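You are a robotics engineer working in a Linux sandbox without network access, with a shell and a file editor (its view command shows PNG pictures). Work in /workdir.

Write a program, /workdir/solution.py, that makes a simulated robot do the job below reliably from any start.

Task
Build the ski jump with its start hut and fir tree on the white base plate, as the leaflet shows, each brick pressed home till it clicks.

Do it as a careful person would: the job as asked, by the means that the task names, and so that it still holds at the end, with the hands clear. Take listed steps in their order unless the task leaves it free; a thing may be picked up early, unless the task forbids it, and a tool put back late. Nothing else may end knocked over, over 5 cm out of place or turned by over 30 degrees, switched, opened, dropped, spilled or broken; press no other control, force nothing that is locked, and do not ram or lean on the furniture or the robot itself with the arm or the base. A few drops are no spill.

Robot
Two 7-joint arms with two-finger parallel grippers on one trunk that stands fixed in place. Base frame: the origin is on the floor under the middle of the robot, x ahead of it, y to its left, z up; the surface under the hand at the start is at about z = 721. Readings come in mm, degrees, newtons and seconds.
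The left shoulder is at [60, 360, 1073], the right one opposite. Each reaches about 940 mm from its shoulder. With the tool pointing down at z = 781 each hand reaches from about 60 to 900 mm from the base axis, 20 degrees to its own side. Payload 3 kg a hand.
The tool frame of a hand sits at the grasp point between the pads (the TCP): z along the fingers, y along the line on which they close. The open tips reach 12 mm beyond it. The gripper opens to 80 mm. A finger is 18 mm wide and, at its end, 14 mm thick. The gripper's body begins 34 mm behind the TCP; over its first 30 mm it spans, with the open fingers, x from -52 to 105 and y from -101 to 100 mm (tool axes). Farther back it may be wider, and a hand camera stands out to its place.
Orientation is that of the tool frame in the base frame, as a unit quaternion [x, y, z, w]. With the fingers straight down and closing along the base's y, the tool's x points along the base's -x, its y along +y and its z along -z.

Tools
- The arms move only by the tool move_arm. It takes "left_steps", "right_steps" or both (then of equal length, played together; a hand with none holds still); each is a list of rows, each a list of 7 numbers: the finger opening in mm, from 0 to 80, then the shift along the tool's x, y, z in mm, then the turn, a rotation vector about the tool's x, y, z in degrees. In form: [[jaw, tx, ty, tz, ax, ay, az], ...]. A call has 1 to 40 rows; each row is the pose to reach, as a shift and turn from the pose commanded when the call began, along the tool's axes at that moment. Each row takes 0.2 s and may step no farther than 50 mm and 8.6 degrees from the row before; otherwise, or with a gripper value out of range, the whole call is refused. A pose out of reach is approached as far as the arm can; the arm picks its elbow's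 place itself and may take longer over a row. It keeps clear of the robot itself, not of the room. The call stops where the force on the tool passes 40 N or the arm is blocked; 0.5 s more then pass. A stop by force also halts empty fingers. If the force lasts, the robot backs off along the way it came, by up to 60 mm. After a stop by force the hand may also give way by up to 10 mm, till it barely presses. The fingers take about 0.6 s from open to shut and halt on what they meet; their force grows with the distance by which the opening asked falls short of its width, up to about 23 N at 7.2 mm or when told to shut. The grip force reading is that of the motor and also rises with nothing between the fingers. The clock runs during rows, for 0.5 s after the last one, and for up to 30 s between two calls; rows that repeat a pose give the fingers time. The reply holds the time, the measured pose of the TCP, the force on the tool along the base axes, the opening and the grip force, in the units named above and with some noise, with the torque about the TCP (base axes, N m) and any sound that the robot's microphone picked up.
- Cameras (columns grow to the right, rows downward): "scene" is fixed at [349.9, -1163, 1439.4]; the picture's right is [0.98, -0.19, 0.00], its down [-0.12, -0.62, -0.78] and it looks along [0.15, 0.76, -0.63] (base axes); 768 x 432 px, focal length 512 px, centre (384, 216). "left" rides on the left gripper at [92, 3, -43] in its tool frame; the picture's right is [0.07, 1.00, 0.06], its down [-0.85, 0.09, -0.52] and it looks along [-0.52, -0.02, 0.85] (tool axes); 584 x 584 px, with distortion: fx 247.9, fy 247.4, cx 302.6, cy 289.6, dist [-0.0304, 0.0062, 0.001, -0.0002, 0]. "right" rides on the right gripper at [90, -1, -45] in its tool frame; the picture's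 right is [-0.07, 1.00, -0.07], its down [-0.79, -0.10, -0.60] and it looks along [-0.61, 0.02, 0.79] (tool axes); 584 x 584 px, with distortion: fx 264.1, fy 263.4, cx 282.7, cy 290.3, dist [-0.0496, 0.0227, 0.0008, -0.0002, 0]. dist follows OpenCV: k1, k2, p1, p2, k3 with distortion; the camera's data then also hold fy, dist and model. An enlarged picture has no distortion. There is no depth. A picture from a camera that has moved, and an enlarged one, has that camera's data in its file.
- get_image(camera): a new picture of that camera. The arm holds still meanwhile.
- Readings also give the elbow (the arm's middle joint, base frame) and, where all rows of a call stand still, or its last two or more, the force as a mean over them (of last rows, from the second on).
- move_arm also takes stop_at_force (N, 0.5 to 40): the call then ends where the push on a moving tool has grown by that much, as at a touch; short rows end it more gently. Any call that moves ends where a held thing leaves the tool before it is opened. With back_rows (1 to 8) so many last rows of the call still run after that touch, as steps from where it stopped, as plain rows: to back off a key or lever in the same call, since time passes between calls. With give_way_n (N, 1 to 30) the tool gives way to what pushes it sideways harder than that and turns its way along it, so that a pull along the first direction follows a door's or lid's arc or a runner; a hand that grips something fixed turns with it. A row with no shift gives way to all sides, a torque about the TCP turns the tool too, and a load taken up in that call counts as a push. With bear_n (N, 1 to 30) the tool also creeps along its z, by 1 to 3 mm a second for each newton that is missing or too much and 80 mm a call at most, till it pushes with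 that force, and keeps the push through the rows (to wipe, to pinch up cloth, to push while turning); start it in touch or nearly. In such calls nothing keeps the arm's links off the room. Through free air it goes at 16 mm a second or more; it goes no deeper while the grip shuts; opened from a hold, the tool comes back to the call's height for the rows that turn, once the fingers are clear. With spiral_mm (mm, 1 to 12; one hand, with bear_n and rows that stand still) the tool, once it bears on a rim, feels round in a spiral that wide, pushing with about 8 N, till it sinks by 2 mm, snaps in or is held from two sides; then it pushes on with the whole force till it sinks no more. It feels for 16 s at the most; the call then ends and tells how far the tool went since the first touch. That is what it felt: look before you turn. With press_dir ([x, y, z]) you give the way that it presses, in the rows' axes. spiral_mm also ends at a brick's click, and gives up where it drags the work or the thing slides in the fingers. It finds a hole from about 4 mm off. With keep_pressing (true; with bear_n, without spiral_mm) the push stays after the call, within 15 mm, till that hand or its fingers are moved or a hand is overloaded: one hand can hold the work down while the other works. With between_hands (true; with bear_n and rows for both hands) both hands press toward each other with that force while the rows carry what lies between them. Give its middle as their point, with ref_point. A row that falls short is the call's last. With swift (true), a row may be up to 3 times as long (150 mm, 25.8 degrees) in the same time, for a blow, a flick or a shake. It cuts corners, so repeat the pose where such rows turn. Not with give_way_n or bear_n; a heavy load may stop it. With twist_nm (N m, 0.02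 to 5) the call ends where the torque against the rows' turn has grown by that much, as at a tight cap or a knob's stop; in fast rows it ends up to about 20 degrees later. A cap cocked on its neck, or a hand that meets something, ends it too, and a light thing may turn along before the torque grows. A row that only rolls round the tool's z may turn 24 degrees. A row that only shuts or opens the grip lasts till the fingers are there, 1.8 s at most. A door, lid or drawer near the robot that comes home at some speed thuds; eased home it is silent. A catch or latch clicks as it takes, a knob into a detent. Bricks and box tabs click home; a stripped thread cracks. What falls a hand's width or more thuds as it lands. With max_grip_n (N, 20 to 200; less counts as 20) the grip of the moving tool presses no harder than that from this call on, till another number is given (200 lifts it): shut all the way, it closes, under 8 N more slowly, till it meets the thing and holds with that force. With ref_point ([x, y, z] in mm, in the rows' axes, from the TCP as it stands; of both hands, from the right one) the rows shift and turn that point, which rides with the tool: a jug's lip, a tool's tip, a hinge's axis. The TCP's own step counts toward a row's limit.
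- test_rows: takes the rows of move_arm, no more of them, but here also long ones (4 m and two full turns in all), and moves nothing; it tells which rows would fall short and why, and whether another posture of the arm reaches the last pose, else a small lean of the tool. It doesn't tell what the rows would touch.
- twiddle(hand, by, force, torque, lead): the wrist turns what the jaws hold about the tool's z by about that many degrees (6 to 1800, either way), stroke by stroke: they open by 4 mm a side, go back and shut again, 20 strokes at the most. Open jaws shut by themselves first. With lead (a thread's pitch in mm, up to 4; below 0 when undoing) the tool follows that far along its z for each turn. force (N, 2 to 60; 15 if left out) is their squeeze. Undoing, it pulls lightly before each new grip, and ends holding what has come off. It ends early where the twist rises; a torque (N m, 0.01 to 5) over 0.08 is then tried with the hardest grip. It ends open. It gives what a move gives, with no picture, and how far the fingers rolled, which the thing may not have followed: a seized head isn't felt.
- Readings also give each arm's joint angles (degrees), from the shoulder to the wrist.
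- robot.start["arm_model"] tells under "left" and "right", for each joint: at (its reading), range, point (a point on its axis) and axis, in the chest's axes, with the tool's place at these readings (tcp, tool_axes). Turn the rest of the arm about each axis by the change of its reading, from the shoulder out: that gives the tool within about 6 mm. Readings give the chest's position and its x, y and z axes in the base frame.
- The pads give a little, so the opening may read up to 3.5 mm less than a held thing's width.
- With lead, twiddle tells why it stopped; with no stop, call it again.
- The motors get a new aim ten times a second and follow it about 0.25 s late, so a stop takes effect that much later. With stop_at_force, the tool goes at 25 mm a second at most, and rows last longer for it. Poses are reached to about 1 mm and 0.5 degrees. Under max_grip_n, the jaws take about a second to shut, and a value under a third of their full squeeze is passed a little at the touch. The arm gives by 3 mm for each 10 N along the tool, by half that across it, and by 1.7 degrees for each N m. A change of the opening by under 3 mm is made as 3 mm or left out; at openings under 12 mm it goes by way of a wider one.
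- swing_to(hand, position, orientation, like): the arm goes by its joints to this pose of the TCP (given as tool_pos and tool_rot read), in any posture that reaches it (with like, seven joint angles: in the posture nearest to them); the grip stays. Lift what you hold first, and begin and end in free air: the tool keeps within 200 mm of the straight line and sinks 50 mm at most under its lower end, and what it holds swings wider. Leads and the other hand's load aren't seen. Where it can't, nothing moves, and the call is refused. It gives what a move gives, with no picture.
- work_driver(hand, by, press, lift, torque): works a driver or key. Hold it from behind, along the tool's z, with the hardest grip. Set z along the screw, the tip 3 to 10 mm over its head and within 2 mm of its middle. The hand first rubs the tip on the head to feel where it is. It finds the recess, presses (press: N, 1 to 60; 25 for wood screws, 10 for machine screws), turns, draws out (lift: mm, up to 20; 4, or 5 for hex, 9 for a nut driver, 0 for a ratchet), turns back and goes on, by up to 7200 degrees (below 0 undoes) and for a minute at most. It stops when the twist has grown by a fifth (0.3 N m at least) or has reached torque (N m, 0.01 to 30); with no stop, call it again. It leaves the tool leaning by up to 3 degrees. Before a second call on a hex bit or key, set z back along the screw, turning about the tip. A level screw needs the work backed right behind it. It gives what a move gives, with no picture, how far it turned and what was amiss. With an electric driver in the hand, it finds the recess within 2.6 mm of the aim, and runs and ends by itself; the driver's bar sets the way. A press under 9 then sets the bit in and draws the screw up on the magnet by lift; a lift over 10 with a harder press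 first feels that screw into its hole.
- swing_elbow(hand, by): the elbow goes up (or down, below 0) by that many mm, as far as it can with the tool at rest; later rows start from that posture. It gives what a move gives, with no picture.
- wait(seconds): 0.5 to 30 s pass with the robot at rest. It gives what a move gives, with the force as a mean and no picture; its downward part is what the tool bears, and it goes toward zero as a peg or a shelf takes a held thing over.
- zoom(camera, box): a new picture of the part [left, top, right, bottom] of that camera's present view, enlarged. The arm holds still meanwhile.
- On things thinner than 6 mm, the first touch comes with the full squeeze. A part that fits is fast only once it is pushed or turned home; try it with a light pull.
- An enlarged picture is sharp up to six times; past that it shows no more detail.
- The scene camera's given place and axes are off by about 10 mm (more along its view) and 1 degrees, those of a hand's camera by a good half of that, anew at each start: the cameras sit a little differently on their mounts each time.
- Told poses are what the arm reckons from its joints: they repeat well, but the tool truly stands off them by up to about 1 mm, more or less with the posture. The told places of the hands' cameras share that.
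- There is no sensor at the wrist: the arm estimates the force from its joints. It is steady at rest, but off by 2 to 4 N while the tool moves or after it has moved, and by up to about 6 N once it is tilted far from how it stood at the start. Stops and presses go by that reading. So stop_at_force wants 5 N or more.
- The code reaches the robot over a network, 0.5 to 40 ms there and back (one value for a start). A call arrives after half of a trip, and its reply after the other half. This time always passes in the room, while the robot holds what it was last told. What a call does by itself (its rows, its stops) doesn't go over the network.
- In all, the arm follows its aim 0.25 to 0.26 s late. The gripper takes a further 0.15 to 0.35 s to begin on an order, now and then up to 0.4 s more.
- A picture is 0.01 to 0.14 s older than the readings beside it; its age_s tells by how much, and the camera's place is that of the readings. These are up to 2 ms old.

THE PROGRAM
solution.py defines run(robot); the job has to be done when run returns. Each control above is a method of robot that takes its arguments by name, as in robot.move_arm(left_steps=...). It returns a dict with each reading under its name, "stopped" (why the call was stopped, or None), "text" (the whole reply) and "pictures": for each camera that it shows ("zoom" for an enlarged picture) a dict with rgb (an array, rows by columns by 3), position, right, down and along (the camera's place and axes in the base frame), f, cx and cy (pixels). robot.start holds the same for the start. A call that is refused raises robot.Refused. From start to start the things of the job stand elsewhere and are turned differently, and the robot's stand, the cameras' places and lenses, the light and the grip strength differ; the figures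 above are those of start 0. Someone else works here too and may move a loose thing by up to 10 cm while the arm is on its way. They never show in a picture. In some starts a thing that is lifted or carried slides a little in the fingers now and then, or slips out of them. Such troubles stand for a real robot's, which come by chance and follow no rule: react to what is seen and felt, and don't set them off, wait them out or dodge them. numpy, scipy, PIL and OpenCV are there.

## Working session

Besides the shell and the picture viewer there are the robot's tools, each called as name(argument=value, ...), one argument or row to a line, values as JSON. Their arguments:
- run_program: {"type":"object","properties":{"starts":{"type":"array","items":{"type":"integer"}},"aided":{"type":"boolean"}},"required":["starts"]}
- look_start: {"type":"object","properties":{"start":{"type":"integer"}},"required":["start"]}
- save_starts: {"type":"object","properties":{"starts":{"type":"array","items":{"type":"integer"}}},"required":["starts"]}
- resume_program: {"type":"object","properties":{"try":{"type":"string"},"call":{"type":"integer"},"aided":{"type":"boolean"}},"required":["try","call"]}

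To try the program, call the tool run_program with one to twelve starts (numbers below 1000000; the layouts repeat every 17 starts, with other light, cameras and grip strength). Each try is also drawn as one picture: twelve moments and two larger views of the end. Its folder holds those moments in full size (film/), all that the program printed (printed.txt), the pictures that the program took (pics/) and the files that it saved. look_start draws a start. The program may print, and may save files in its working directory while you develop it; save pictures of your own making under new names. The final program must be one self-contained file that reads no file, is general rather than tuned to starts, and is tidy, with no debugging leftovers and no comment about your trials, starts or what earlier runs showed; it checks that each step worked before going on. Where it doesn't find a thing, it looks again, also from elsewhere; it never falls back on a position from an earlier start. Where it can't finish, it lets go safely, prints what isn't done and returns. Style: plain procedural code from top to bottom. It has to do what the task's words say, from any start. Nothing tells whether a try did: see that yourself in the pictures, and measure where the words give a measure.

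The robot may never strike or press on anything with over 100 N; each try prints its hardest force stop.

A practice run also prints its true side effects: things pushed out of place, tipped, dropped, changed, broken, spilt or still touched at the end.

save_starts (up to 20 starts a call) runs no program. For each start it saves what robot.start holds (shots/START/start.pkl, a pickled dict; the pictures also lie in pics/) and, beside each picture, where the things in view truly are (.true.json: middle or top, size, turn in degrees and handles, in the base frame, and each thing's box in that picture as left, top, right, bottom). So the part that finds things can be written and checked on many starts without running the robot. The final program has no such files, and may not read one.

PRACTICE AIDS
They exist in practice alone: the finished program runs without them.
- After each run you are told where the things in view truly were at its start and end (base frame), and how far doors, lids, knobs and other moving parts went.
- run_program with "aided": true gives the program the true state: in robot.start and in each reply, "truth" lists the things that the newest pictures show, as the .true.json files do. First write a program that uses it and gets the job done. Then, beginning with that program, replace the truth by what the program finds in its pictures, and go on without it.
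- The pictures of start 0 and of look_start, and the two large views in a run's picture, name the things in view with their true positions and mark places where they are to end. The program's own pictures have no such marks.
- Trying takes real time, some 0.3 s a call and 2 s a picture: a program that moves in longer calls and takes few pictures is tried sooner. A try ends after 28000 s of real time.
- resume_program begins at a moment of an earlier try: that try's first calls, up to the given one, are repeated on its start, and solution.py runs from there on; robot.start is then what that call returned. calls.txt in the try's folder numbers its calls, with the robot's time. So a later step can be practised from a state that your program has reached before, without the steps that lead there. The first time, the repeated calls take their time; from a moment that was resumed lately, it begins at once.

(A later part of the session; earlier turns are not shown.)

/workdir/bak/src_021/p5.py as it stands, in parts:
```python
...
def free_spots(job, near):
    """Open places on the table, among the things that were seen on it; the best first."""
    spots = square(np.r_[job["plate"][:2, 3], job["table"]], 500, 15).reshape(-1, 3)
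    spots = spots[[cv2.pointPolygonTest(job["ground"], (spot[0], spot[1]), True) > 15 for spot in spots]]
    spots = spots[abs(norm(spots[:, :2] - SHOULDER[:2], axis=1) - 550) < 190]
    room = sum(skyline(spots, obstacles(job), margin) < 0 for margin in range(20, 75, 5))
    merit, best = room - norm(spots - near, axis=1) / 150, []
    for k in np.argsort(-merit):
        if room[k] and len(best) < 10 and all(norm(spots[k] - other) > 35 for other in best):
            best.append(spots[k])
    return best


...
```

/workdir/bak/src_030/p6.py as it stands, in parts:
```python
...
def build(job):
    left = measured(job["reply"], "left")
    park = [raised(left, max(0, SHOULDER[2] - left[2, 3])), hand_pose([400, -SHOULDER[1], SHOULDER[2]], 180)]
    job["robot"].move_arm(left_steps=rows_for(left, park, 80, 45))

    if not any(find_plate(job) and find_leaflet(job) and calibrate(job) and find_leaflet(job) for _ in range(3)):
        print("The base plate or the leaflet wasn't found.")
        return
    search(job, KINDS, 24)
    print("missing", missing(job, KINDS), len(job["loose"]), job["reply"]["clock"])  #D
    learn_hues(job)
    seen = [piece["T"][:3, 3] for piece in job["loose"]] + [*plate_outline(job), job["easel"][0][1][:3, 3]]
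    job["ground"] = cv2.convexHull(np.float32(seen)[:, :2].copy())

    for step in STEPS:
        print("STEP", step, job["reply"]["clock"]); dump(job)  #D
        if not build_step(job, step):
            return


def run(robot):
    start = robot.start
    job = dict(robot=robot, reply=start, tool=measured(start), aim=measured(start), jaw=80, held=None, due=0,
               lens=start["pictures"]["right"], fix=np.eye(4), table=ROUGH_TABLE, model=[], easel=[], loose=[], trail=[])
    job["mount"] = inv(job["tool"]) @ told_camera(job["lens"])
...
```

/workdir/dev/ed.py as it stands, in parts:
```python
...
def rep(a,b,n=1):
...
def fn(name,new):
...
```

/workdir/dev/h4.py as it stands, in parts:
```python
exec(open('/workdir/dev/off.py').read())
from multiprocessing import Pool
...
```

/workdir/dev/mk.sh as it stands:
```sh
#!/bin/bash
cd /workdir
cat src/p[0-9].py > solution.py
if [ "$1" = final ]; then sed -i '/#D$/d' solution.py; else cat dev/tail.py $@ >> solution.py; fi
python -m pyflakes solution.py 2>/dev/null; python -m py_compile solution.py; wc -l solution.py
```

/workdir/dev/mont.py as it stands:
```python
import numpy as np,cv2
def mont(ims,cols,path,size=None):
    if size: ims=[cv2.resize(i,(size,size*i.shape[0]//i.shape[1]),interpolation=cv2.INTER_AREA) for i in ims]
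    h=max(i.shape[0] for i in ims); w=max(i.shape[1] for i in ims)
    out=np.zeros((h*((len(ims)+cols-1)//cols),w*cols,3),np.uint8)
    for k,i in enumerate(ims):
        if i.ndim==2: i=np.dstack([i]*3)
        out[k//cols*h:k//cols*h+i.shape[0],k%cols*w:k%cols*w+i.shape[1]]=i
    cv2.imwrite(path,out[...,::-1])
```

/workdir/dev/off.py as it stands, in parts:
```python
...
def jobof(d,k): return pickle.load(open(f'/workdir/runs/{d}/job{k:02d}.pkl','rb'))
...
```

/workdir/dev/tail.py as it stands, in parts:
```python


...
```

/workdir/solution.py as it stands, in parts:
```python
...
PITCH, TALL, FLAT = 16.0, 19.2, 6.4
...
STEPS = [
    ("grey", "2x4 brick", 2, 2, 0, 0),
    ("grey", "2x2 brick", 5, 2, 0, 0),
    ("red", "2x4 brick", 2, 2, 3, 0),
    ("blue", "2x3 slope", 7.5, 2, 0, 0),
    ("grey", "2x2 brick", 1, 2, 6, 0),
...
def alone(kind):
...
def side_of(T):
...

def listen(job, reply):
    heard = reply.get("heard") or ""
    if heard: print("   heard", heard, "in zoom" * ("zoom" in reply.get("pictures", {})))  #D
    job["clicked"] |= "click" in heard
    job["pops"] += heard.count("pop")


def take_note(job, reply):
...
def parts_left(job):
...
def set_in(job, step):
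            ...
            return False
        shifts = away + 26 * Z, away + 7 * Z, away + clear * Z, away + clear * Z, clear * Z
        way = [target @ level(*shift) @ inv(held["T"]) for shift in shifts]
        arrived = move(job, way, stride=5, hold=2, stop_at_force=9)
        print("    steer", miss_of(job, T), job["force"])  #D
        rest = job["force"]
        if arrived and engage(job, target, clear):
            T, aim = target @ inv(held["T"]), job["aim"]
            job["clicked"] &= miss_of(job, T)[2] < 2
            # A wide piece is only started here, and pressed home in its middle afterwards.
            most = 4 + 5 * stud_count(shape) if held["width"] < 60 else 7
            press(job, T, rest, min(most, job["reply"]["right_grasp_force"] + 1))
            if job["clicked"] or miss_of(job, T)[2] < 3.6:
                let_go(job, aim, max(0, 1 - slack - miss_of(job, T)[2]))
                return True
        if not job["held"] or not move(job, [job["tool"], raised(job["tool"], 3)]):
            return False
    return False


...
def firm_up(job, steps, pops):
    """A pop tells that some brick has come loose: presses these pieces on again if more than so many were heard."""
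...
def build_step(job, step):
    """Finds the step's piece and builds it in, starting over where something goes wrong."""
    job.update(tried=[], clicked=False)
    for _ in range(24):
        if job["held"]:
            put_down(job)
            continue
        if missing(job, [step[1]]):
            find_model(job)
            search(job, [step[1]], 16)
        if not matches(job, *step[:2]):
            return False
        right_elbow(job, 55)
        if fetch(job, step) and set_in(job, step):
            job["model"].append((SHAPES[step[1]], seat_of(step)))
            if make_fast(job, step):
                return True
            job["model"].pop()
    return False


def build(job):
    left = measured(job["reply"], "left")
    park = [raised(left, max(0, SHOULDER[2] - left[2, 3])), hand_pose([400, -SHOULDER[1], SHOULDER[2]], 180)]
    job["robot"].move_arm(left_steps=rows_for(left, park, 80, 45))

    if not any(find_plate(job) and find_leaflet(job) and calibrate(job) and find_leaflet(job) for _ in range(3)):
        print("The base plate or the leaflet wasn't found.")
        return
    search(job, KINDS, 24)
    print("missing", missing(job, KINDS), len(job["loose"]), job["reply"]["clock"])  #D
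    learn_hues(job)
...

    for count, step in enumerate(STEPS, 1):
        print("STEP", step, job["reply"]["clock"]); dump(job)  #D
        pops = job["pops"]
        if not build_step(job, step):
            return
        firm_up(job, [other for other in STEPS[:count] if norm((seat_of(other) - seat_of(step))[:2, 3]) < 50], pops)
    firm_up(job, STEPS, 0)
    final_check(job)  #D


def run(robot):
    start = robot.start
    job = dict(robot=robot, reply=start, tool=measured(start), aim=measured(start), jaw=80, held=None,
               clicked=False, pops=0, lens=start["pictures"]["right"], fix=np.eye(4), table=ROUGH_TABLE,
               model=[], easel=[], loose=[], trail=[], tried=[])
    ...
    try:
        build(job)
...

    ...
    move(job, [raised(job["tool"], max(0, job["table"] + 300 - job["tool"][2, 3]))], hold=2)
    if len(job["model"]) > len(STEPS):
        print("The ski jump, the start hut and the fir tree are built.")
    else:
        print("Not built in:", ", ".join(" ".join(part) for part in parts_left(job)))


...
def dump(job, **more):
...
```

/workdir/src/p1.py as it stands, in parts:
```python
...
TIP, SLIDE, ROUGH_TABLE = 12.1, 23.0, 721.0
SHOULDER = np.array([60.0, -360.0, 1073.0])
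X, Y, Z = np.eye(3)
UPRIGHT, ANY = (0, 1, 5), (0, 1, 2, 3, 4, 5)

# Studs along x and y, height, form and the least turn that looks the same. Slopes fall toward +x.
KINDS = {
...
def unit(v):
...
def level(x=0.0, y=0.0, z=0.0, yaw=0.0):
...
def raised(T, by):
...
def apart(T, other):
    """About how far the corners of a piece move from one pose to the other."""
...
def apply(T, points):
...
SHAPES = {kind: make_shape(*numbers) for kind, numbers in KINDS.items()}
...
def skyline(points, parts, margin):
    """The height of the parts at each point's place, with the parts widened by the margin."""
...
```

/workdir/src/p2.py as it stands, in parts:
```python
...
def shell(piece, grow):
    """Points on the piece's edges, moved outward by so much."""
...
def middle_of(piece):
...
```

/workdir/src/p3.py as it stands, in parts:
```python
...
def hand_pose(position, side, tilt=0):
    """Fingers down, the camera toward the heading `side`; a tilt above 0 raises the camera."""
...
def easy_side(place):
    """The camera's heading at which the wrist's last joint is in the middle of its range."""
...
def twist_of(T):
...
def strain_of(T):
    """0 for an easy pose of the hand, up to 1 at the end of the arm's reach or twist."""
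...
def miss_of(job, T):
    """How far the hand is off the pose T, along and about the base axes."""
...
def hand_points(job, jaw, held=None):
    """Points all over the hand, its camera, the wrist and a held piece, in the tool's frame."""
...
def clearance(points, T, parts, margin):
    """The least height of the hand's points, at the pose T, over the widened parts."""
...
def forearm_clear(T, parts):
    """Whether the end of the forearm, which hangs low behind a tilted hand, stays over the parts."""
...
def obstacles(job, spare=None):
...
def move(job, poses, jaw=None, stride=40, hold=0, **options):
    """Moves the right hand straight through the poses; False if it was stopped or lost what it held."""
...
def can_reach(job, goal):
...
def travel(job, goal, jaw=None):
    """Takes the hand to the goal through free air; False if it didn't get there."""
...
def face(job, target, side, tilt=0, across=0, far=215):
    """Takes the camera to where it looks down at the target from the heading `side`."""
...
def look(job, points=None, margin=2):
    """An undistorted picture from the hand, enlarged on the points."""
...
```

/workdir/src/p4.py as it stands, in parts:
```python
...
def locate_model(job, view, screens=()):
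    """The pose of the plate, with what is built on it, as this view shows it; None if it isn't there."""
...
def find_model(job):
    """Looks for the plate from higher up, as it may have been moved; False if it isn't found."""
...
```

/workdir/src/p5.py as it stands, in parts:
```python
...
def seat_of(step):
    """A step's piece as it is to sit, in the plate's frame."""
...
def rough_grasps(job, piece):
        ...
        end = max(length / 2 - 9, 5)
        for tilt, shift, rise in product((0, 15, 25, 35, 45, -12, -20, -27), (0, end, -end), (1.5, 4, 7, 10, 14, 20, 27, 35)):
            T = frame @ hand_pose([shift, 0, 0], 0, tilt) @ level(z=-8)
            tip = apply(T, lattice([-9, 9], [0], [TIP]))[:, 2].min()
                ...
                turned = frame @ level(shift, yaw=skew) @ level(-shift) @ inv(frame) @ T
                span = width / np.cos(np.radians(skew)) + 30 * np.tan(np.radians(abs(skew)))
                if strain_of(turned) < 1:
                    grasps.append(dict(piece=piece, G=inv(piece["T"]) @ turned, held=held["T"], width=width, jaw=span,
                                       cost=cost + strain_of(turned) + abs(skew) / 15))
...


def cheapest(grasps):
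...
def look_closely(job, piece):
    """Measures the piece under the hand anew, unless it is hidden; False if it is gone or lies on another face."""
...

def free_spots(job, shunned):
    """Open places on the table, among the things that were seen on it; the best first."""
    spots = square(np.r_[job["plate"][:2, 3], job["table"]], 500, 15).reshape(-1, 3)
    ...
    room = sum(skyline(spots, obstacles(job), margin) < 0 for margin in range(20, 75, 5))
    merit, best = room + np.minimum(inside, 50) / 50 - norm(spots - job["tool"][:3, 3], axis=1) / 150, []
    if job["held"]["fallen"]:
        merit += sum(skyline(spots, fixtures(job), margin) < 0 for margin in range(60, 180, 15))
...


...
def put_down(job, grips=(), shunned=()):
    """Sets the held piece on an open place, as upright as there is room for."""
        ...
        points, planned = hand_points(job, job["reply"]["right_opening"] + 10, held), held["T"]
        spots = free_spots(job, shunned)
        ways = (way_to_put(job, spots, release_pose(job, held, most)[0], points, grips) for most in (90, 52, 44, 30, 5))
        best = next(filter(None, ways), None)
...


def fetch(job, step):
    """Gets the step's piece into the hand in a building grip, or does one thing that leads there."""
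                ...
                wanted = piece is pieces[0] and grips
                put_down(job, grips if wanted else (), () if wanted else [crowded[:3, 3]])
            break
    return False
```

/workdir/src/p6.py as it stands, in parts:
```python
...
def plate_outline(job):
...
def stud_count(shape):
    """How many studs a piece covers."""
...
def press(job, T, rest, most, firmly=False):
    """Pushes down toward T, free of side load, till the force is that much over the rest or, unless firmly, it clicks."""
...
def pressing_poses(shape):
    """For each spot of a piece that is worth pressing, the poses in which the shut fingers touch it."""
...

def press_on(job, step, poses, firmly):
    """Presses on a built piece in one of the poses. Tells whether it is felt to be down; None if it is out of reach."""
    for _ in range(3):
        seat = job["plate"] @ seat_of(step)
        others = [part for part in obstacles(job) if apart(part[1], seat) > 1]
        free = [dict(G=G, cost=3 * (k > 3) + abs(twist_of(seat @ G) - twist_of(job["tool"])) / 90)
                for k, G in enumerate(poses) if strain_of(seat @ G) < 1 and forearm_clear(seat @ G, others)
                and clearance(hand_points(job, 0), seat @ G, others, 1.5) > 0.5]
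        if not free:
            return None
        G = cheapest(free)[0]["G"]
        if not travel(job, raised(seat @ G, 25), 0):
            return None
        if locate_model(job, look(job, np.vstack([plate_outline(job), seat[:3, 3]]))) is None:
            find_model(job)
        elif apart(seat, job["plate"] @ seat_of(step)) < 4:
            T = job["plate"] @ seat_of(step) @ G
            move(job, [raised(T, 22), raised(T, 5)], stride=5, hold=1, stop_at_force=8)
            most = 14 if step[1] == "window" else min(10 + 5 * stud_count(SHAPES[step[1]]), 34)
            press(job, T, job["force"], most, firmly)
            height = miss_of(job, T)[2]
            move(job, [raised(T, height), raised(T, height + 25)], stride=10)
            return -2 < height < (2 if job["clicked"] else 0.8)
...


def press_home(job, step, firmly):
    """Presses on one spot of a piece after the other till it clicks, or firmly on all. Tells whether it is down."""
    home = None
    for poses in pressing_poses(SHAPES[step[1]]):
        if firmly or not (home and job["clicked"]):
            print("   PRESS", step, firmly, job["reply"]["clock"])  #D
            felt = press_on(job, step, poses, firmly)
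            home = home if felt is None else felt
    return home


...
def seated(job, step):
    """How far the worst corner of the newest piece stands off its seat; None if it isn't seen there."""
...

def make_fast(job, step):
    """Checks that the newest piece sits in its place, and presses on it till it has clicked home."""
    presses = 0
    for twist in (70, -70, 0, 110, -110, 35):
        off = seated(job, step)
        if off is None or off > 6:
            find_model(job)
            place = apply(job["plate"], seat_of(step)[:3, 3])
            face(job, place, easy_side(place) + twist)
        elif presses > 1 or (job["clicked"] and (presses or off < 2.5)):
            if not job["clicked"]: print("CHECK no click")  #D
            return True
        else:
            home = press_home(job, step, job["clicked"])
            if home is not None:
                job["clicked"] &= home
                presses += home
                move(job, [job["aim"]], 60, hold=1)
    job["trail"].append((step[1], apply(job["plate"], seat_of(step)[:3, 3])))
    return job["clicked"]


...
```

View /workdir/runs/036_start103/film.png

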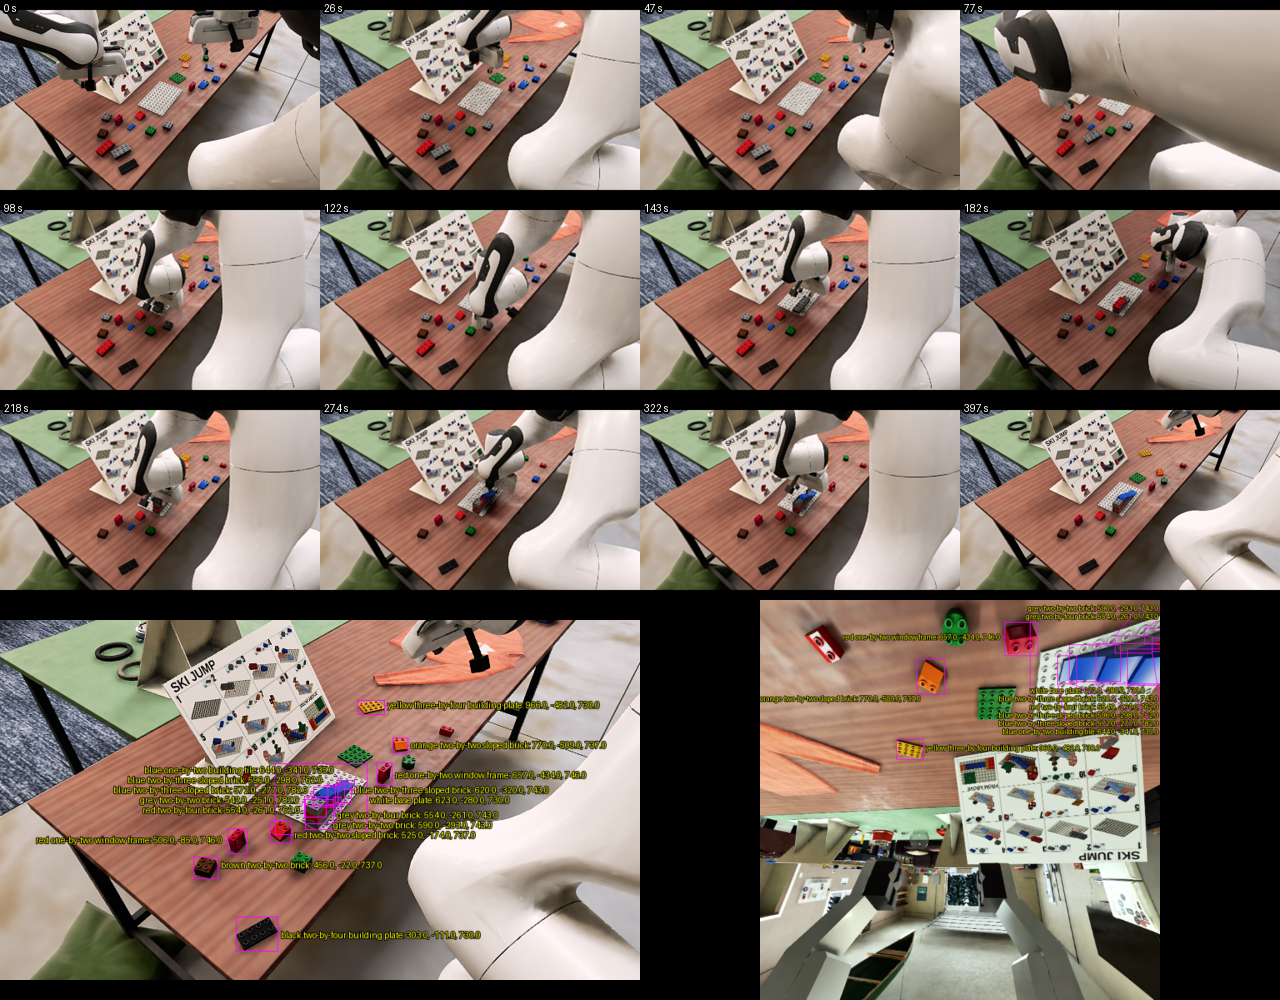

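```bash
cd /workdir && cat > /tmp/e2.py <<'EOF'
exec(open('/workdir/dev/ed.py').read())
fn('press_on', '''
def press_on(job, step, poses, firmly):
    """Presses on a built piece in one of the poses; False if the fingers can't get at it."""
    for _ in range(3):
        seat = job["plate"] @ seat_of(step)
        others = [part for part in obstacles(job) if apart(part[1], seat) > 1]
        free = [dict(G=G, cost=3 * (k > 3) + abs(twist_of(seat @ G) - twist_of(job["tool"])) / 90)
                for k, G in enumerate(poses) if strain_of(seat @ G) < 1 and forearm_clear(seat @ G, others)
                and clearance(hand_points(job, 0), seat @ G, others, 1.5) > 0.5]
        if not free or not travel(job, raised(seat @ cheapest(free)[0]["G"], 25), 0):
            return False
        if locate_model(job, look(job, np.vstack([plate_outline(job), seat[:3, 3]]))) is None:
            find_model(job)
        elif apart(seat, job["plate"] @ seat_of(step)) < 4:
            T = job["plate"] @ seat_of(step) @ cheapest(free)[0]["G"]
            move(job, [raised(T, 22), raised(T, 6)], stride=5, hold=1, stop_at_force=8)
            most = 14 if step[1] == "window" else min(10 + 5 * stud_count(SHAPES[step[1]]), 34)
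            press(job, T, job["force"], most, firmly)
            move(job, [raised(T, miss_of(job, T)[2] + lift) for lift in (0, 25)], stride=10)
            return True
    return False
''')
fn('press_home', '''
def press_home(job, step, firmly):
    """Presses on one spot of a piece after the other till it clicks, or firmly on all; False if it can't."""
    pressed = False
    for poses in pressing_poses(SHAPES[step[1]]):
        if firmly or not job["clicked"]:
            print("   PRESS", step, firmly, job["reply"]["clock"])  #D
            pressed |= press_on(job, step, poses, firmly)
    return pressed
''')
fn('make_fast', '''
def make_fast(job, step):
    """Checks that the newest piece sits in its place, and presses on it till it has clicked home."""
    presses = 0
    for twist in (70, -70, 0, 110, -110):
        off = seated(job, step)
        if off is None or off > 6:
            find_model(job)
            place = apply(job["plate"], seat_of(step)[:3, 3])
            face(job, place, easy_side(place) + twist)
        elif (job["clicked"] and (presses or off < 2.5)) or (presses > 1 and off < 2):
            if not job["clicked"]: print("CHECK no click")  #D
            return True
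        elif press_home(job, step, job["clicked"]):
            presses += 1
            move(job, [job["aim"]], 60, hold=1)
    job["trail"].append((step[1], apply(job["plate"], seat_of(step)[:3, 3])))
    return job["clicked"]
''')
rep('''                span = width / np.cos(np.radians(skew)) + 30 * np.tan(np.radians(abs(skew)))
                if strain_of(turned) < 1:
''','''                slant = np.tan(np.radians(abs(skew)))
                span = width * np.hypot(1, slant) + 30 * slant
                if strain_of(turned) < 1 and not (skew and abs(shift) + slant * width / 2 > length / 2 - 4):
''')
rep('''        for tilt, shift, rise in product((0, 15, 25, 35, 45, -12, -20, -27), (0, end, -end), (1.5, 4, 7, 10, 14, 20, 27, 35)):
''','''        for tilt, shift, rise in product(TILTS, (0, end, -end), (1.5, 4, 7, 10, 14, 20, 27, 35)):
''')
rep('''UPRIGHT, ANY = (0, 1, 5), (0, 1, 2, 3, 4, 5)
''','''UPRIGHT, ANY = (0, 1, 5), (0, 1, 2, 3, 4, 5)
TILTS = (0, 15, 25, 35, 45, -12, -20, -27)
''')
rep('''def free_spots(job, shunned):
    """Open places on the table, among the things that were seen on it; the best first."""''','''def free_spots(job, piece, near, shunned=()):
    """Open places for the piece, among the things that were seen on the table; the best first."""''')
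rep('''norm(spots - job["tool"][:3, 3], axis=1) / 150, []
    if job["held"]["fallen"]:''','''norm(spots - near, axis=1) / 150, []
    if piece["fallen"]:''')
rep('''        spots = free_spots(job, shunned)
''','''        spots = free_spots(job, held, job["tool"][:3, 3], shunned)
''')
rep('''def fetch(job, step):''','''def drag_in(job, piece):
    """Draws a piece toward an open place, with the shut fingers resting on its top; False if there is no free way."""
    body, hand, others = shell(piece, 0), hand_points(job, 0), obstacles(job, piece)
    top = np.r_[middle_of(piece)[:2], body[:, 2].max()]
    shifts = [80 * unit((spot - top) * [1, 1, 0]) for spot in free_spots(job, piece, top)]
    top += unit((SHOULDER - top) * [1, 1, 0]) * max(0, SHAPES[piece["kind"]]["size"][1] / 2 - np.ptp(body[:, 2]) - 3)
    touches = [hand_pose(top, side, tilt) @ level(9 * np.sign(tilt), 0, -TIP)
               for tilt in TILTS for side in range(0, 360, 15)]
    for shift in shifts:
        stages = [level(*share * shift) for share in np.linspace(0, 1, 6)]
        if skyline(np.vstack([apply(stage, body) for stage in stages[1:]]), others, 2).max() > 0:
            continue
        for T in sorted((T for T in touches if strain_of(T) < 1), key=strain_of):
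            if all(clearance(hand, stage @ T, others, 3) > 8 and forearm_clear(stage @ T, others) for stage in stages):
                if can_reach(job, T):
                    print("  drag", piece["kind"], top, shift, twist_of(T), T[2, :3], strain_of(T))  #D
                    if travel(job, raised(T, 40), 0) and look_closely(job, piece):
                        move(job, [raised(T, 5), raised(T, -7)], stride=3, stop_at_force=6)
                        way = [stage @ raised(job["tool"], -2) for stage in stages]
                        move(job, [*way, raised(way[-1], 40)], stride=8)
                        piece["T"] = stages[-1] @ piece["T"]
                    return True
    return False


def fetch(job, step):''')
rep('''                put_down(job, grips if wanted else (), () if wanted else [crowded[:3, 3]])
            break
''','''                put_down(job, grips if wanted else (), () if wanted else [crowded[:3, 3]])
            break
        if piece is pieces[0] and grips and drag_in(job, piece):
            break
''')
EOF
python /tmp/e2.py; sed -i "s/'swing','CHECK')/'swing','CHECK','drag')/" dev/ev; dev/mk.sh; awk '/^STEP/{n++} n==10||n==11' runs/036_start105/printed.txt | grep -v '^ *at \|model' | cut -c1-130 | awk '/press /{p=$0; next} {if(p) print p; p=""; print}' | head -70
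```

```text
1595 solution.py
STEP ('orange', '2x2 slope', 11, 2, 0, 180) 377.1
  take 2x2 slope [ 402.84 -191.4   718.52    0.      0.    120.39] twist 49 cost 1.45 jaw 46 up [ 0.  0. -1.]
   seen [-1.49 -1.03 -0.14  0.    0.   -0.77] 0.81 59 8
   down [ 0.79  0.31 -0.12  0.02  0.26 -0.12] [-0.9  0.4  0.3]
   shut 30.8 37.5 [-0.7  0.3  0.4]
   in hand [ 0.67 -0.47 -0.88 -0.05  1.06 -0.45] 0.9 1
   slack 3.8 side 0 twist 97 [-33.9, 47.9, 32.7, 104.3, -39.0, 39.4, -117.3]
    steer [-0.01 -0.51  5.39 -0.12 -0.26 -0.11] [-1.3 -0.5 -0.1]
    dab [ 0.39 -0.41  3.19 -0.21  0.15 -0.11] [-2.5  0.2  4.1] aim [0.   0.25]
    press -10.0 [ 0.79 -0.11  0.09 -0.26 -0.32 -0.11] [-4.9 -1.1 20.1]
   heard click 
    press -11.6 [ 0.79 -0.11 -0.01 -0.45 -0.5  -0.11] [-5.1 -0.1 21.8]
   unload [-0.5  0.5  0. ]
   heard pop 
   seated [ 0.82 -0.02  0.05  0.04 -2.12 -0.04] 0.86
CHECK firm up 2 1
   PRESS ('orange', '2x2 slope', 11, 2, 0, 180) True 404.4
    press 1.4 [ 0.66 -0.67  1.39  0.   -0.    0.29] [-0.3 -0.5  0.1]
   heard click 
    press -14.8 [ 0.46 -0.57  0.59 -0.43 -0.82  0.29] [-5.3 -0.2 30.1]
   PRESS ('orange', '2x2 slope', 11, 2, 0, 180) True 417.5
    press -14.8 [ 0.58 -1.    0.71 -0.2  -0.54 -0.05] [-5.2 -0.6 28.7]
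   PRESS ('blue', 'tile', 9.5, 2, 0, 90) True 430.4
    press -9.4 [ 1.45 -0.53  0.17 -0.2  -0.29  0.1 ] [-4.3  1.  19.1]
STEP ('red', 'window', 1, 3.5, 10, 0) 445.8
  take window [ 722.65 -456.28  718.52    0.      0.    114.6 ] twist -12 cost 1.52 jaw 46 up [ 0.  0. -1.]
   seen [ 0.03 -0.68 -0.12  0.    0.    0.92] 0.54 24 13
   fallen [ 723. -456.  737.] [0. 0. 1.] 0.79 55
  take window [ 723.4  -455.82  717.91    0.01    0.06  115.42] twist -11 cost 2.52 jaw 46 up [ 0. -0. -1.]
   seen [-0.17  0.07  0.49 -0.17 -0.   -0.12] 0.59 30 16
   down [-0.44 -0.52 -1.    0.1   0.14 -0.11] [-0.5  0.3  0.5]
   shut 31.5 38.1 [-0.3  0.3  0.6]
   in hand [ 0.34  0.87 -0.32 -0.41  0.06 -0.23] 0.84 1
   slack 5.4 side -90 twist -6 [-7.3, 21.6, 16.5, 130.0, -12.2, 29.7, -30.6]
    steer [ 0.85 -0.49  5.87 -0.17 -0.18 -0.02] [0.  0.3 1.3]
    dab [ 0.55  0.11  2.57 -0.12 -0.29  0.13] [-1.2  0.9  6.1] aim [-0.43  0.25]
    press -1.0 [ 0.35 -0.09  1.17 -0.17 -0.18 -0.02] [-1.7 -0.2  4.9]
   heard click 
    press -2.8 [ 0.15 -0.09  0.07  0.04 -0.09 -0.02] [ 1.1 -1.7  3.8]
   heard pop 
   unload [-0.2 -0.5  1.8]
   seated [-0.15  1.14 -0.58  0.33  0.15  0.66] 0.79
CHECK firm up 6 2
   PRESS ('yellow', '3x4 plate', 1.5, 2, 9, 90) True 490.9
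    press -14.5 [ 0.89 -0.3   0.83 -0.11 -0.3   0.11] [-4.  -0.7 32.8]
   PRESS ('blue', '2x3 slope', 3.5, 2, 6, 0) True 504.1
    press -14.8 [ 0.61 -0.64  0.17  0.14 -0.29 -0.19] [-5.  -0.8 30.7]
   PRESS ('blue', '2x3 slope', 3.5, 2, 6, 0) True 520.4
   PRESS ('grey', '2x2 brick', 1, 2, 6, 0) True 520.4
   PRESS ('red', '2x4 brick', 2, 2, 3, 0) True 520.4
   PRESS ('grey', '2x4 brick', 2, 2, 0, 0) True 520.4
```

```bash
cd /workdir && for s in 105 118; do awk '/^STEP/{n++} n==20' runs/036_start$s/printed.txt | cut -c1-130 | grep -B14 -A22 'heard pop' | head -44; echo; done
```

```text
    press -11.2 [ 0.04  0.25  1.41 -0.11 -0.56  0.06] [-3.6 -1.5 29.2]
   PRESS ('red', '2x2 slope', 1, 3, 17, 90) True 955.4
     at [ 590. -264.  888.] off [-0.3  0.6 -1.  -0.   0.1  0.1] tw -4 [-23.  18.  33. 129. -16.  37. -29.]
   model [ 0.18 -0.28  0.46 -0.44 -0.04  0.12] 0.6 450 1686
    press 3.2 [-0.01  0.41  2.65 -0.1  -0.05 -0.05] [ 0.  -0.5 -0.2]
    press 1.4 [ 0.19  0.31  1.15 -0.1  -0.05 -0.05] [ 0.7 -0.7 -0.5]
    press -0.4 [ 0.19  0.41  0.85 -0.1  -0.05 -0.05] [-0.5 -0.8  3.5]
    press -2.2 [ 0.29  0.41  0.85 -0.1  -0.05 -0.05] [-1.6 -1.2  6.8]
    press -4.0 [ 0.39  0.51  0.75 -0.26  0.   -0.16] [-3.  -1.2 11.2]
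    press -5.8 [ 0.39  0.61  0.75 -0.21 -0.1  -0.16] [-1.8 -1.2 14.8]
    press -7.6 [ 0.49  0.71  0.75 -0.21 -0.1  -0.16] [-3.7  0.5 19.9]
    press -9.4 [ 0.49  0.71  0.75 -0.31 -0.15 -0.16] [-1.5 -1.5 21.4]
    press -11.2 [ 0.59  0.71  0.75 -0.31 -0.15 -0.16] [-3.5  0.3 26. ]
    press -12.9 [ 0.89  0.81  0.65 -0.36 -0.3  -0.16] [-2.2 -0.1 29.8]
   heard pop 
   PRESS ('red', '2x2 slope', 1, 3, 17, 90) True 967.8
     at [ 580. -277.  892.] off [-0.1  0.3 -1.  -0.1 -0.  -0.1] tw -3 [-25.  15.  33. 132. -14.  36. -32.]
   model [-0.34 -0.03 -0.12 -0.48  0.14  0.04] 0.6 477 1817
    press 3.2 [ 0.38  0.58  2.56 -0.15  0.05 -0.1 ] [-0.5 -0.4  0.6]
    press 1.4 [ 0.48  0.58  1.16 -0.1  -0.05 -0.1 ] [-1.3 -0.4  0.8]
   heard click 
    press -0.4 [ 0.28  0.58  1.16 -0.05 -0.15 -0.1 ] [ 0.  -0.2  4.5]
    press -2.2 [ 0.48  0.68  1.16 -0.1  -0.05 -0.1 ] [-3.9 -0.9  9.7]
    press -4.0 [ 0.48  0.68  1.06 -0.16 -0.2  -0.1 ] [-3.2 -0.3 13.9]
    press -5.8 [ 0.48  0.68  1.06 -0.16 -0.2  -0.1 ] [-4.1 -0.9 16.2]
    press -7.6 [ 0.48  0.68  0.96 -0.11 -0.31 -0.1 ] [-2.9 -0.8 20. ]
    press -9.4 [ 0.48  0.68  0.96 -0.16 -0.46 -0.2 ] [-4.2 -1.1 24.9]
    press -11.2 [ 0.48  0.68  0.96 -0.11 -0.56 -0.2 ] [-3.2 -1.  29.4]
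CHECK hidden click ('red', '2x2 slope', 1, 3, 17, 90)
   PRESS ('black', '2x4 plate', 1, 2, 16, 90) True 979.6
   PRESS ('brown', '2x2 brick', 9, 6, 0, 0) True 979.6
   PRESS ('orange', '2x2 slope', 11, 2, 0, 180) True 979.6
   PRESS ('orange', '2x2 slope', 11, 2, 0, 180) True 979.6
     at [ 706. -388.  784.] off [ 0.2  0.3 -0.3 -0.1 -0.  -0.1] tw 9 [-23.  44.  22. 103. -25.  38. -38.]
   model [ 0.15  0.73  0.42 -0.35  0.14  0.04] 0.72 287 901
    press 3.2 [ 0.57  0.04  2.55 -0.05  0.1  -0.14] [-0.6 -0.1  0.3]
    press 1.4 [ 0.47  0.14  1.25 -0.1  -0.05 -0.14] [-0.3  0.   0.8]

    press -13.0 [ 0.34  0.31  0.61  0.08 -0.58  0.17] [-3.7 -1.4 28.1]
    press -14.0 [ 0.34  0.31  0.61  0.12 -0.69  0.17] [-2.9  0.5 30.1]
   PRESS ('red', '2x2 slope', 1, 3, 17, 90) True 714.8
     at [ 556. -290.  900.] off [ 0.2 -0.  -0.4  0.1  0.1  0.2] tw -14 [ -4.   8.  12. 137.  -3.  35. -29.]
   model [-0.14 -0.13  0.08 -0.12  0.07  0.07] 0.77 579 1706
    press 3.2 [0.28 0.11 2.73 0.07 0.15 0.1 ] [-0.6 -0.7 -0.6]
    press 1.4 [0.38 0.21 1.53 0.07 0.15 0.1 ] [ 0.   0.4 -0.3]
    press -0.4 [ 0.48  0.21  0.53 -0.04  0.11  0.1 ] [0.7 1.1 2. ]
    press -2.2 [ 0.68  0.41  0.43 -0.04  0.11  0.1 ] [-0.7  0.8  6.2]
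    press -4.0 [ 0.98  0.51  0.33 -0.04  0.11  0.1 ] [-1.4  0.5  8.6]
    press -5.8 [ 1.28  0.61  0.13 -0.11 -0.04 -0.01] [ 0.5  0.6 12.1]
    press -7.6 [ 1.28  0.61  0.13 -0.11 -0.04 -0.01] [-1.1  0.1 16.8]
    press -9.4 [ 1.58  0.81  0.13 -0.11 -0.04 -0.01] [-2.2  0.3 21. ]
    press -11.2 [ 1.98  1.31  0.13 -0.07 -0.15 -0.01] [-2.4  2.6 25.7]
   heard pop 
    press -13.0 [ 2.08  1.31  0.13 -0.07 -0.15 -0.01] [-0.8  1.2 26.9]
    press -14.3 [ 2.28  1.51  0.13 -0.07 -0.15 -0.12] [-1.8  1.1 31.2]
   PRESS ('red', '2x2 slope', 1, 3, 17, 90) True 727.8
     at [ 544. -300.  904.] off [ 0.3  0.4 -0.7  0.1  0.1  0.1] tw -13 [ -4.   6.  11. 140.  -2.  35. -30.]
   model [-0.22 -0.33 -0.03 -0.06  0.03  0.16] 0.69 510 1792
    press 3.2 [ 0.43  0.49  3.26  0.07  0.15 -0.06] [ 0.8 -0.4 -0.2]
    press 1.4 [ 0.23  0.79  0.76  0.07  0.15 -0.06] [-0.6  0.  -0.4]
    press -0.4 [ 0.33  0.89  0.76 -0.   -0.   -0.06] [-0.7  0.   2.2]
    press -2.2 [ 0.43  0.89  0.76 -0.   -0.   -0.06] [-2.3 -0.3  7. ]
    press -4.0 [ 0.43  0.89  0.66  0.04 -0.11 -0.06] [-2.8  1.5 11.1]
    press -5.8 [ 0.43  0.89  0.66  0.08 -0.22 -0.06] [-2.5 -0.1 15.3]
    press -7.6 [ 0.43  0.89  0.66  0.08 -0.22 -0.06] [-3.5 -0.5 17.6]
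    press -9.4 [ 0.43  0.89  0.56  0.01 -0.36 -0.06] [-5.1 -0.8 21.9]
    press -11.2 [ 0.43  0.89  0.56  0.08 -0.58 -0.06] [-3.3 -0.4 25.4]
    press -13.0 [ 0.43  0.89  0.46  0.08 -0.58 -0.06] [-5.  -0.8 30.1]
   PRESS ('black', '2x4 plate', 1, 2, 16, 90) True 740.1
   PRESS ('brown', '2x2 brick', 9, 6, 0, 0) True 740.1
   PRESS ('orange', '2x2 slope', 11, 2, 0, 180) True 740.1
   PRESS ('orange', '2x2 slope', 11, 2, 0, 180) True 740.1
     at [ 642. -436.  796.] off [-0.1 -0.  -0.   0.1  0.  -0.1] tw 1 [-12.  32.   4. 118.  -5.  30. -43.]
   model [ 0.21 -0.31 -0.11 -0.16  0.01  0.08] 0.73 400 1321
    press 3.2 [ 0.11 -0.24  3.06  0.11  0.04 -0.14] [ 0.4  0.9 -0.4]
```

```bash
cd /workdir && cat runs/*/printed.txt | grep -a "heard" | sed 's/^ *//' | cut -c1-60 | sort | uniq -c | sort -rn | head; dev/ck 02 03 2>/dev/null | while read l; do echo "$l" | tr ' ' '\n' | awk 'NR==1{n=$0} /pop|,/{s=s" "$0} END{if(s) print n, s}' | cut -c1-260; done
```

```text
    694 heard click
     90 heard click 
     19 heard pop
     10 heard thud
      4 heard pop 
      2 heard: click
      2 heard thud, thud
      2 heard pop, click
      1 heard pop, pop
      1 heard pop, click, click
022_start10  14:0.5,popmodel(-0.2
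022_start12  10:-0.1,popmodel(-0.5 14:pop-3.8,pop-3.9,popunload,model(3.8
025_start15  10:pop0.9,0.0,pop0.2,model(-0.9 11:pop0.6,0.2(-0.5 13:4.4,-0.1(-0.2
029_start1  7:thud,at
029_start12  13:thud,at
029_start21  1:thudLOST,thudLOST,thudLOST
029_start3  13:pop3.4,-0.3,-0.8(-0.4
029_start9  9:-0.1,popmodel,model(0.1 15:thudat,-0.2(-0.4
030_start102  10:pop,3.6,-0.5(-0.3
030_start106  0:thudLOST,1.4(-0.4 15:thudLOST,0.8(-0.7
031_start105  9:0.4,popmodel,1.1(-0.1 13:pop4.8,4.8,pop5.0,4.7(0.6
031_start108  9:-0.1,popmodel,0.9(-0.4 18:2.8,0.0(0.1
031_start109  9:-0.3,popmodel,1.4(-0.2
031_start111  0:0.0,popmodel,1.4(-0.0 9:-0.2,popmodel,model(0.0
031_start115  13:thudLOST,0.1(-0.3 15:thudLOST,-0.3(-0.1
031_start118  9:pop3.4,0.4(-0.7
036_start105  9:-0.0,popmodel,1.0(0.1 10:0.1,popunload(-0.6 13:3.9,0.9(0.1 19:popPRESS,1.2
036_start118  19:pop0.1
```

```bash
cd /workdir && cat > /tmp/e3.py <<'EOF'
exec(open('/workdir/dev/ed.py').read())
fn('listen', '''
def listen(job, reply):
    """Counts the bricks that are fast: each clicks as it goes home, and pops if it comes loose again."""
    heard = reply.get("heard") or ""
    if heard: print("   heard", heard, "in zoom" * ("zoom" in reply.get("pictures", {})))  #D
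    job["clicks"] += heard.count("click") - heard.count("pop")
''')
fn('press', '''
def click_due(job):
    return job["clicks"] < job["goal"]


def press(job, T, rest, most):
    """Pushes down toward T, free of side load, till all has clicked or the force is that much over the rest."""
    most = min(most, 35 - rest[2])
    while miss_of(job, T)[2] > (-1.5 if click_due(job) else 2) and not job["reply"]["stopped"]:
        load = job["force"] - rest
        if load[2] > most - 1 or job["aim"][2, 3] < T[2, 3] - 13:
            break
        move(job, [level(*load[:2] / 8, -min(1.8, (most + 1 - load[2]) / 3)) @ job["aim"]])
        print("    press", round(job["aim"][2, 3] - T[2, 3], 1), miss_of(job, T), job["force"] - rest)  #D
''')
rep('''            job["clicked"] &= miss_of(job, T)[2] < 2
''','''            job["goal"] = max(job["goal"], job["clicks"] + (miss_of(job, T)[2] > 2))
''')
rep('''            if job["clicked"] or miss_of(job, T)[2] < 3.6:''','''            if miss_of(job, T)[2] < 3.6 or not click_due(job):''')
fn('pressing_poses', '''
def pressing_spots(step):
    """Where the shut fingers can press on a step's piece: for each spot, their poses in the plate's frame."""
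    shape, seat = SHAPES[step[1]], seat_of(step)
    if shape["form"] == "tile":
        return [[seat @ hand_pose(FLAT * Z, side, 30) @ level(9, 0, -TIP) for side in (90, 270)]]
    on_studs = [seat @ hand_pose(shape["studs"].mean(0), side) @ level(shift, 0, -TIP)
                for shift in (0, 3, -3) for side in (0, 90, 180, 270)]
    if shape["form"] != "slope":
        return [on_studs]
    middle = skyline(np.zeros((1, 3)), alone(step[1]), 0)[0] * Z
    return [[seat @ hand_pose(middle + [8.2, 0, TIP], side) for side in (0, 180)], on_studs]
''')
fn('press_on', '''
def pressing_pose(job, step, spot):
    """The handiest free pose of the spot, on top of whatever is built over it; None if there is none."""
    hand, choices = hand_points(job, 0), []
    others = [part for part in obstacles(job) if apart(part[1], job["plate"] @ seat_of(step)) > 1]
    for G in spot:
        lift = max(0, -clearance(hand[hand[:, 2] > TIP - 1], job["plate"] @ G, others, 1.5))
        T = job["plate"] @ raised(G, lift)
        if strain_of(T) < 1 and clearance(hand, T, others, 1.5) > -0.1 and forearm_clear(T, others):
            cost = lift + norm((G - spot[0])[:3, 3]) + abs(twist_of(T) - twist_of(job["tool"])) / 90
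            choices.append(dict(G=raised(G, lift), cost=cost))
    return cheapest(choices)[0]["G"] if choices else None


def press_on(job, G, most):
    """Presses with the shut fingers at this pose in the plate's frame, once the model is seen under them."""
    for _ in range(3):
        expected = job["plate"] @ G
        if not travel(job, raised(expected, 25), 0):
            return
        if locate_model(job, look(job, np.vstack([plate_outline(job), expected[:3, 3]]))) is None:
            find_model(job)
        elif apart(expected, job["plate"] @ G) < 4:
            T = job["plate"] @ G
            move(job, [raised(T, 22), raised(T, 6)], stride=5, hold=1, stop_at_force=8)
            press(job, T, job["force"], most)
            move(job, [raised(T, miss_of(job, T)[2] + lift) for lift in (0, 25)], stride=10)
            return
''')
fn('press_home', '''
def press_home(job, steps):
    """Presses on these pieces, the newest first, till no click is due.

    Spots on an overhang come last and get less force, as a press there can lever the deck off its studs.
    """
    footing = [part for part in job["model"] if part[1][2, 3] == FLAT]
    spots = [(skyline(spot[0][None, :3, 3], footing, 0)[0] < 0, step, spot)
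             for step in reversed(steps) for spot in pressing_spots(step)]
    for overhangs, step, spot in sorted(spots, key=lambda entry: entry[0]):
        G, studs = pressing_pose(job, step, spot), stud_count(SHAPES[step[1]])
        if G is not None:
            print("   PRESS", step[:2], G[:3, 3], overhangs, job["goal"] - job["clicks"], job["reply"]["clock"])  #D
            press_on(job, G, 8 + 3 * studs if overhangs else min(10 + 5 * studs, 34))
            if not click_due(job):
                break
    if clearance(hand_points(job, 60), job["aim"], obstacles(job), 3) > 3:
        move(job, [job["aim"]], 60, hold=1)
''')
fn('firm_up','')
fn('make_fast', '''
def make_fast(job, step):
    """Checks that the newest piece sits in its place, and presses on it and its neighbours till all have clicked."""
    built = STEPS[:len(job["model"]) - 1]
    near = [other for other in built if norm((seat_of(other) - seat_of(step))[:2, 3]) < 50]
    sits, rounds = False, 0
    for twist in (70, -70, 0, 110, -110, 35):
        off = seated(job, step)
        if off is None or off > 6:
            find_model(job)
            place = apply(job["plate"], seat_of(step)[:3, 3])
            face(job, place, easy_side(place) + twist)
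            continue
        sits = off < 2.5
        if (sits and rounds > 1) if click_due(job) else (sits or rounds):
            if click_due(job): print("CHECK click due")  #D
            return True
        press_home(job, near)
        rounds += 1
    job["trail"].append((step[1], apply(job["plate"], seat_of(step)[:3, 3])))
    return sits or not click_due(job)
''')
rep('''    job.update(tried=[], clicked=False)
''','''    job.update(tried=[], goal=job["clicks"] + 1)
''')
rep('''    for count, step in enumerate(STEPS, 1):
        print("STEP", step, job["reply"]["clock"]); dump(job)  #D
        pops = job["pops"]
        if not build_step(job, step):
            return
        firm_up(job, [other for other in STEPS[:count] if norm((seat_of(other) - seat_of(step))[:2, 3]) < 50], pops)
    firm_up(job, STEPS, 0)
''','''    for step in STEPS:
        print("STEP", step, job["reply"]["clock"]); dump(job)  #D
        if not build_step(job, step):
            return
    job["goal"] = len(STEPS)
    for _ in range(2):
        if click_due(job):
            print("CHECK final round", job["clicks"])  #D
            press_home(job, STEPS)
''')
rep('''clicked=False, pops=0, ''','''clicks=0, goal=0, ''')
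rep('''    if len(job["model"]) > len(STEPS):
        print("The ski jump, the start hut and the fir tree are built.")
    else:
        print("Not built in:", ", ".join(" ".join(part) for part in parts_left(job)))''','''    if parts_left(job):
        print("Not built in:", ", ".join(" ".join(part) for part in parts_left(job)))
    elif click_due(job):
        print("All pieces are in place, but not every one was heard to click home.")
    else:
        print("The ski jump, the start hut and the fir tree are built.")
    print("CHECK clicks", job["clicks"])  #D''')
EOF
python /tmp/e3.py; dev/mk.sh; grep -n 'clicked"\|"pops"' solution.py; cat > /tmp/t1.py <<'EOF'
exec(open('/workdir/dev/off.py').read())
job=jobof('036_start118',18); job['loose']=[]
full=job['model'][:1]+[(SHAPES[s[1]],seat_of(s)) for s in STEPS]
for n in (10,12,15,19):
    job['model']=full[:n+1]; footing = [part for part in job["model"] if part[1][2, 3] == FLAT]
    print('--',n,len(footing))
    near=[o for o in STEPS[:n] if n==19 or norm((seat_of(o) - seat_of(STEPS[n-1]))[:2, 3]) < 50]
    for s in near[::-1]:
        for spot in pressing_spots(s):
            G=pressing_pose(job,s,spot)
            print(STEPS.index(s),s[:2],skyline(spot[0][None,:3,3],footing,0)[0]<0, None if G is None else (apply(G,TIP*Z).round(1).tolist(), round(G[2,3]-spot[0][2,3],1).item(), round(side_of(G))))
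EOF
python /tmp/t1.py
```

```text
1612 solution.py
-- 10 5
9 ('orange', '2x2 slope') False ([71.8, -32.0, 25.6], 0.0, 0)
9 ('orange', '2x2 slope') False ([88.0, -32.0, 29.7], 0.0, 0)
6 ('blue', 'tile') False ([48.2, -32.0, 17.3], 0.0, 180)
-- 12 5
11 ('red', 'window') True ([-80.0, -56.0, 112.9], 0.0, 0)
10 ('red', 'window') True ([-80.0, -8.0, 112.9], 0.0, 0)
8 ('yellow', '3x4 plate') False ([-72.0, -32.0, 74.5], 0.0, 270)
7 ('blue', '2x3 slope') False ([-31.8, -32.0, 60.9], 0.0, 0)
7 ('blue', '2x3 slope') False ([-56.0, -32.0, 74.5], 6.4, 270)
4 ('grey', '2x2 brick') False ([-80.0, -32.0, 74.5], 6.4, 270)
2 ('red', '2x4 brick') False ([-64.0, -32.0, 74.5], 25.6, 270)
0 ('grey', '2x4 brick') False ([-64.0, -32.0, 74.5], 44.8, 270)
-- 15 6
14 ('red', '2x2 slope') True ([-80.0, -7.8, 134.4], 0.0, 270)
14 ('red', '2x2 slope') False ([-80.0, -24.0, 138.5], 0.0, 0)
13 ('black', '2x4 plate') False ([-80.0, -32.0, 138.5], 19.2, 0)
11 ('red', 'window') True ([-80.0, -56.0, 119.3], 6.4, 0)
10 ('red', 'window') True ([-80.0, -8.0, 134.4], 21.5, 270)
8 ('yellow', '3x4 plate') False ([-72.0, -32.0, 138.5], 64.0, 0)
7 ('blue', '2x3 slope') False ([-31.8, -32.0, 60.9], 0.0, 180)
7 ('blue', '2x3 slope') False ([-56.0, -32.0, 134.4], 66.3, 0)
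4 ('grey', '2x2 brick') False ([-80.0, -32.0, 138.5], 70.4, 0)
2 ('red', '2x4 brick') False ([-64.0, -32.0, 138.5], 89.6, 0)
0 ('grey', '2x4 brick') False ([-64.0, -32.0, 138.5], 108.8, 0)
-- 19 6
18 ('green', 'round brick') False ([48.0, 32.0, 74.5], 0.0, 0)
17 ('green', '2x2 brick') False ([48.0, 32.0, 74.5], 19.2, 0)
16 ('green', '4x4 plate') False ([48.0, 32.0, 74.5], 38.4, 0)
15 ('red', '2x2 slope') True ([-80.0, -56.2, 134.4], 0.0, -90)
15 ('red', '2x2 slope') False ([-80.0, -40.0, 138.5], 0.0, 0)
14 ('red', '2x2 slope') True ([-80.0, -7.8, 134.4], 0.0, 270)
14 ('red', '2x2 slope') False ([-80.0, -24.0, 138.5], 0.0, 0)
13 ('black', '2x4 plate') False ([-80.0, -32.0, 138.5], 19.2, 0)
12 ('brown', '2x2 brick') False ([48.0, 32.0, 74.5], 44.8, 0)
11 ('red', 'window') True ([-80.0, -56.0, 134.4], 21.5, 270)
10 ('red', 'window') True ([-80.0, -8.0, 134.4], 21.5, 270)
9 ('orange', '2x2 slope') False None
9 ('orange', '2x2 slope') False ([88.0, -32.0, 29.7], 0.0, 0)
8 ('yellow', '3x4 plate') False ([-72.0, -32.0, 138.5], 64.0, 0)
7 ('blue', '2x3 slope') False ([-31.8, -32.0, 60.9], 0.0, 180)
7 ('blue', '2x3 slope') False ([-56.0, -32.0, 134.4], 66.3, 0)
6 ('blue', 'tile') False None
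5 ('blue', '2x3 slope') False ([0.2, -32.0, 41.7], 0.0, 0)
5 ('blue', '2x3 slope') False ([-24.0, -32.0, 58.8], 9.9, 180)
4 ('grey', '2x2 brick') False ([-80.0, -32.0, 138.5], 70.4, 0)
3 ('blue', '2x3 slope') False None
3 ('blue', '2x3 slope') False ([8.0, -32.0, 39.6], 9.9, 0)
2 ('red', '2x4 brick') False ([-64.0, -32.0, 138.5], 89.6, 0)
1 ('grey', '2x2 brick') False None
0 ('grey', '2x4 brick') False ([-64.0, -32.0, 138.5], 108.8, 0)
```

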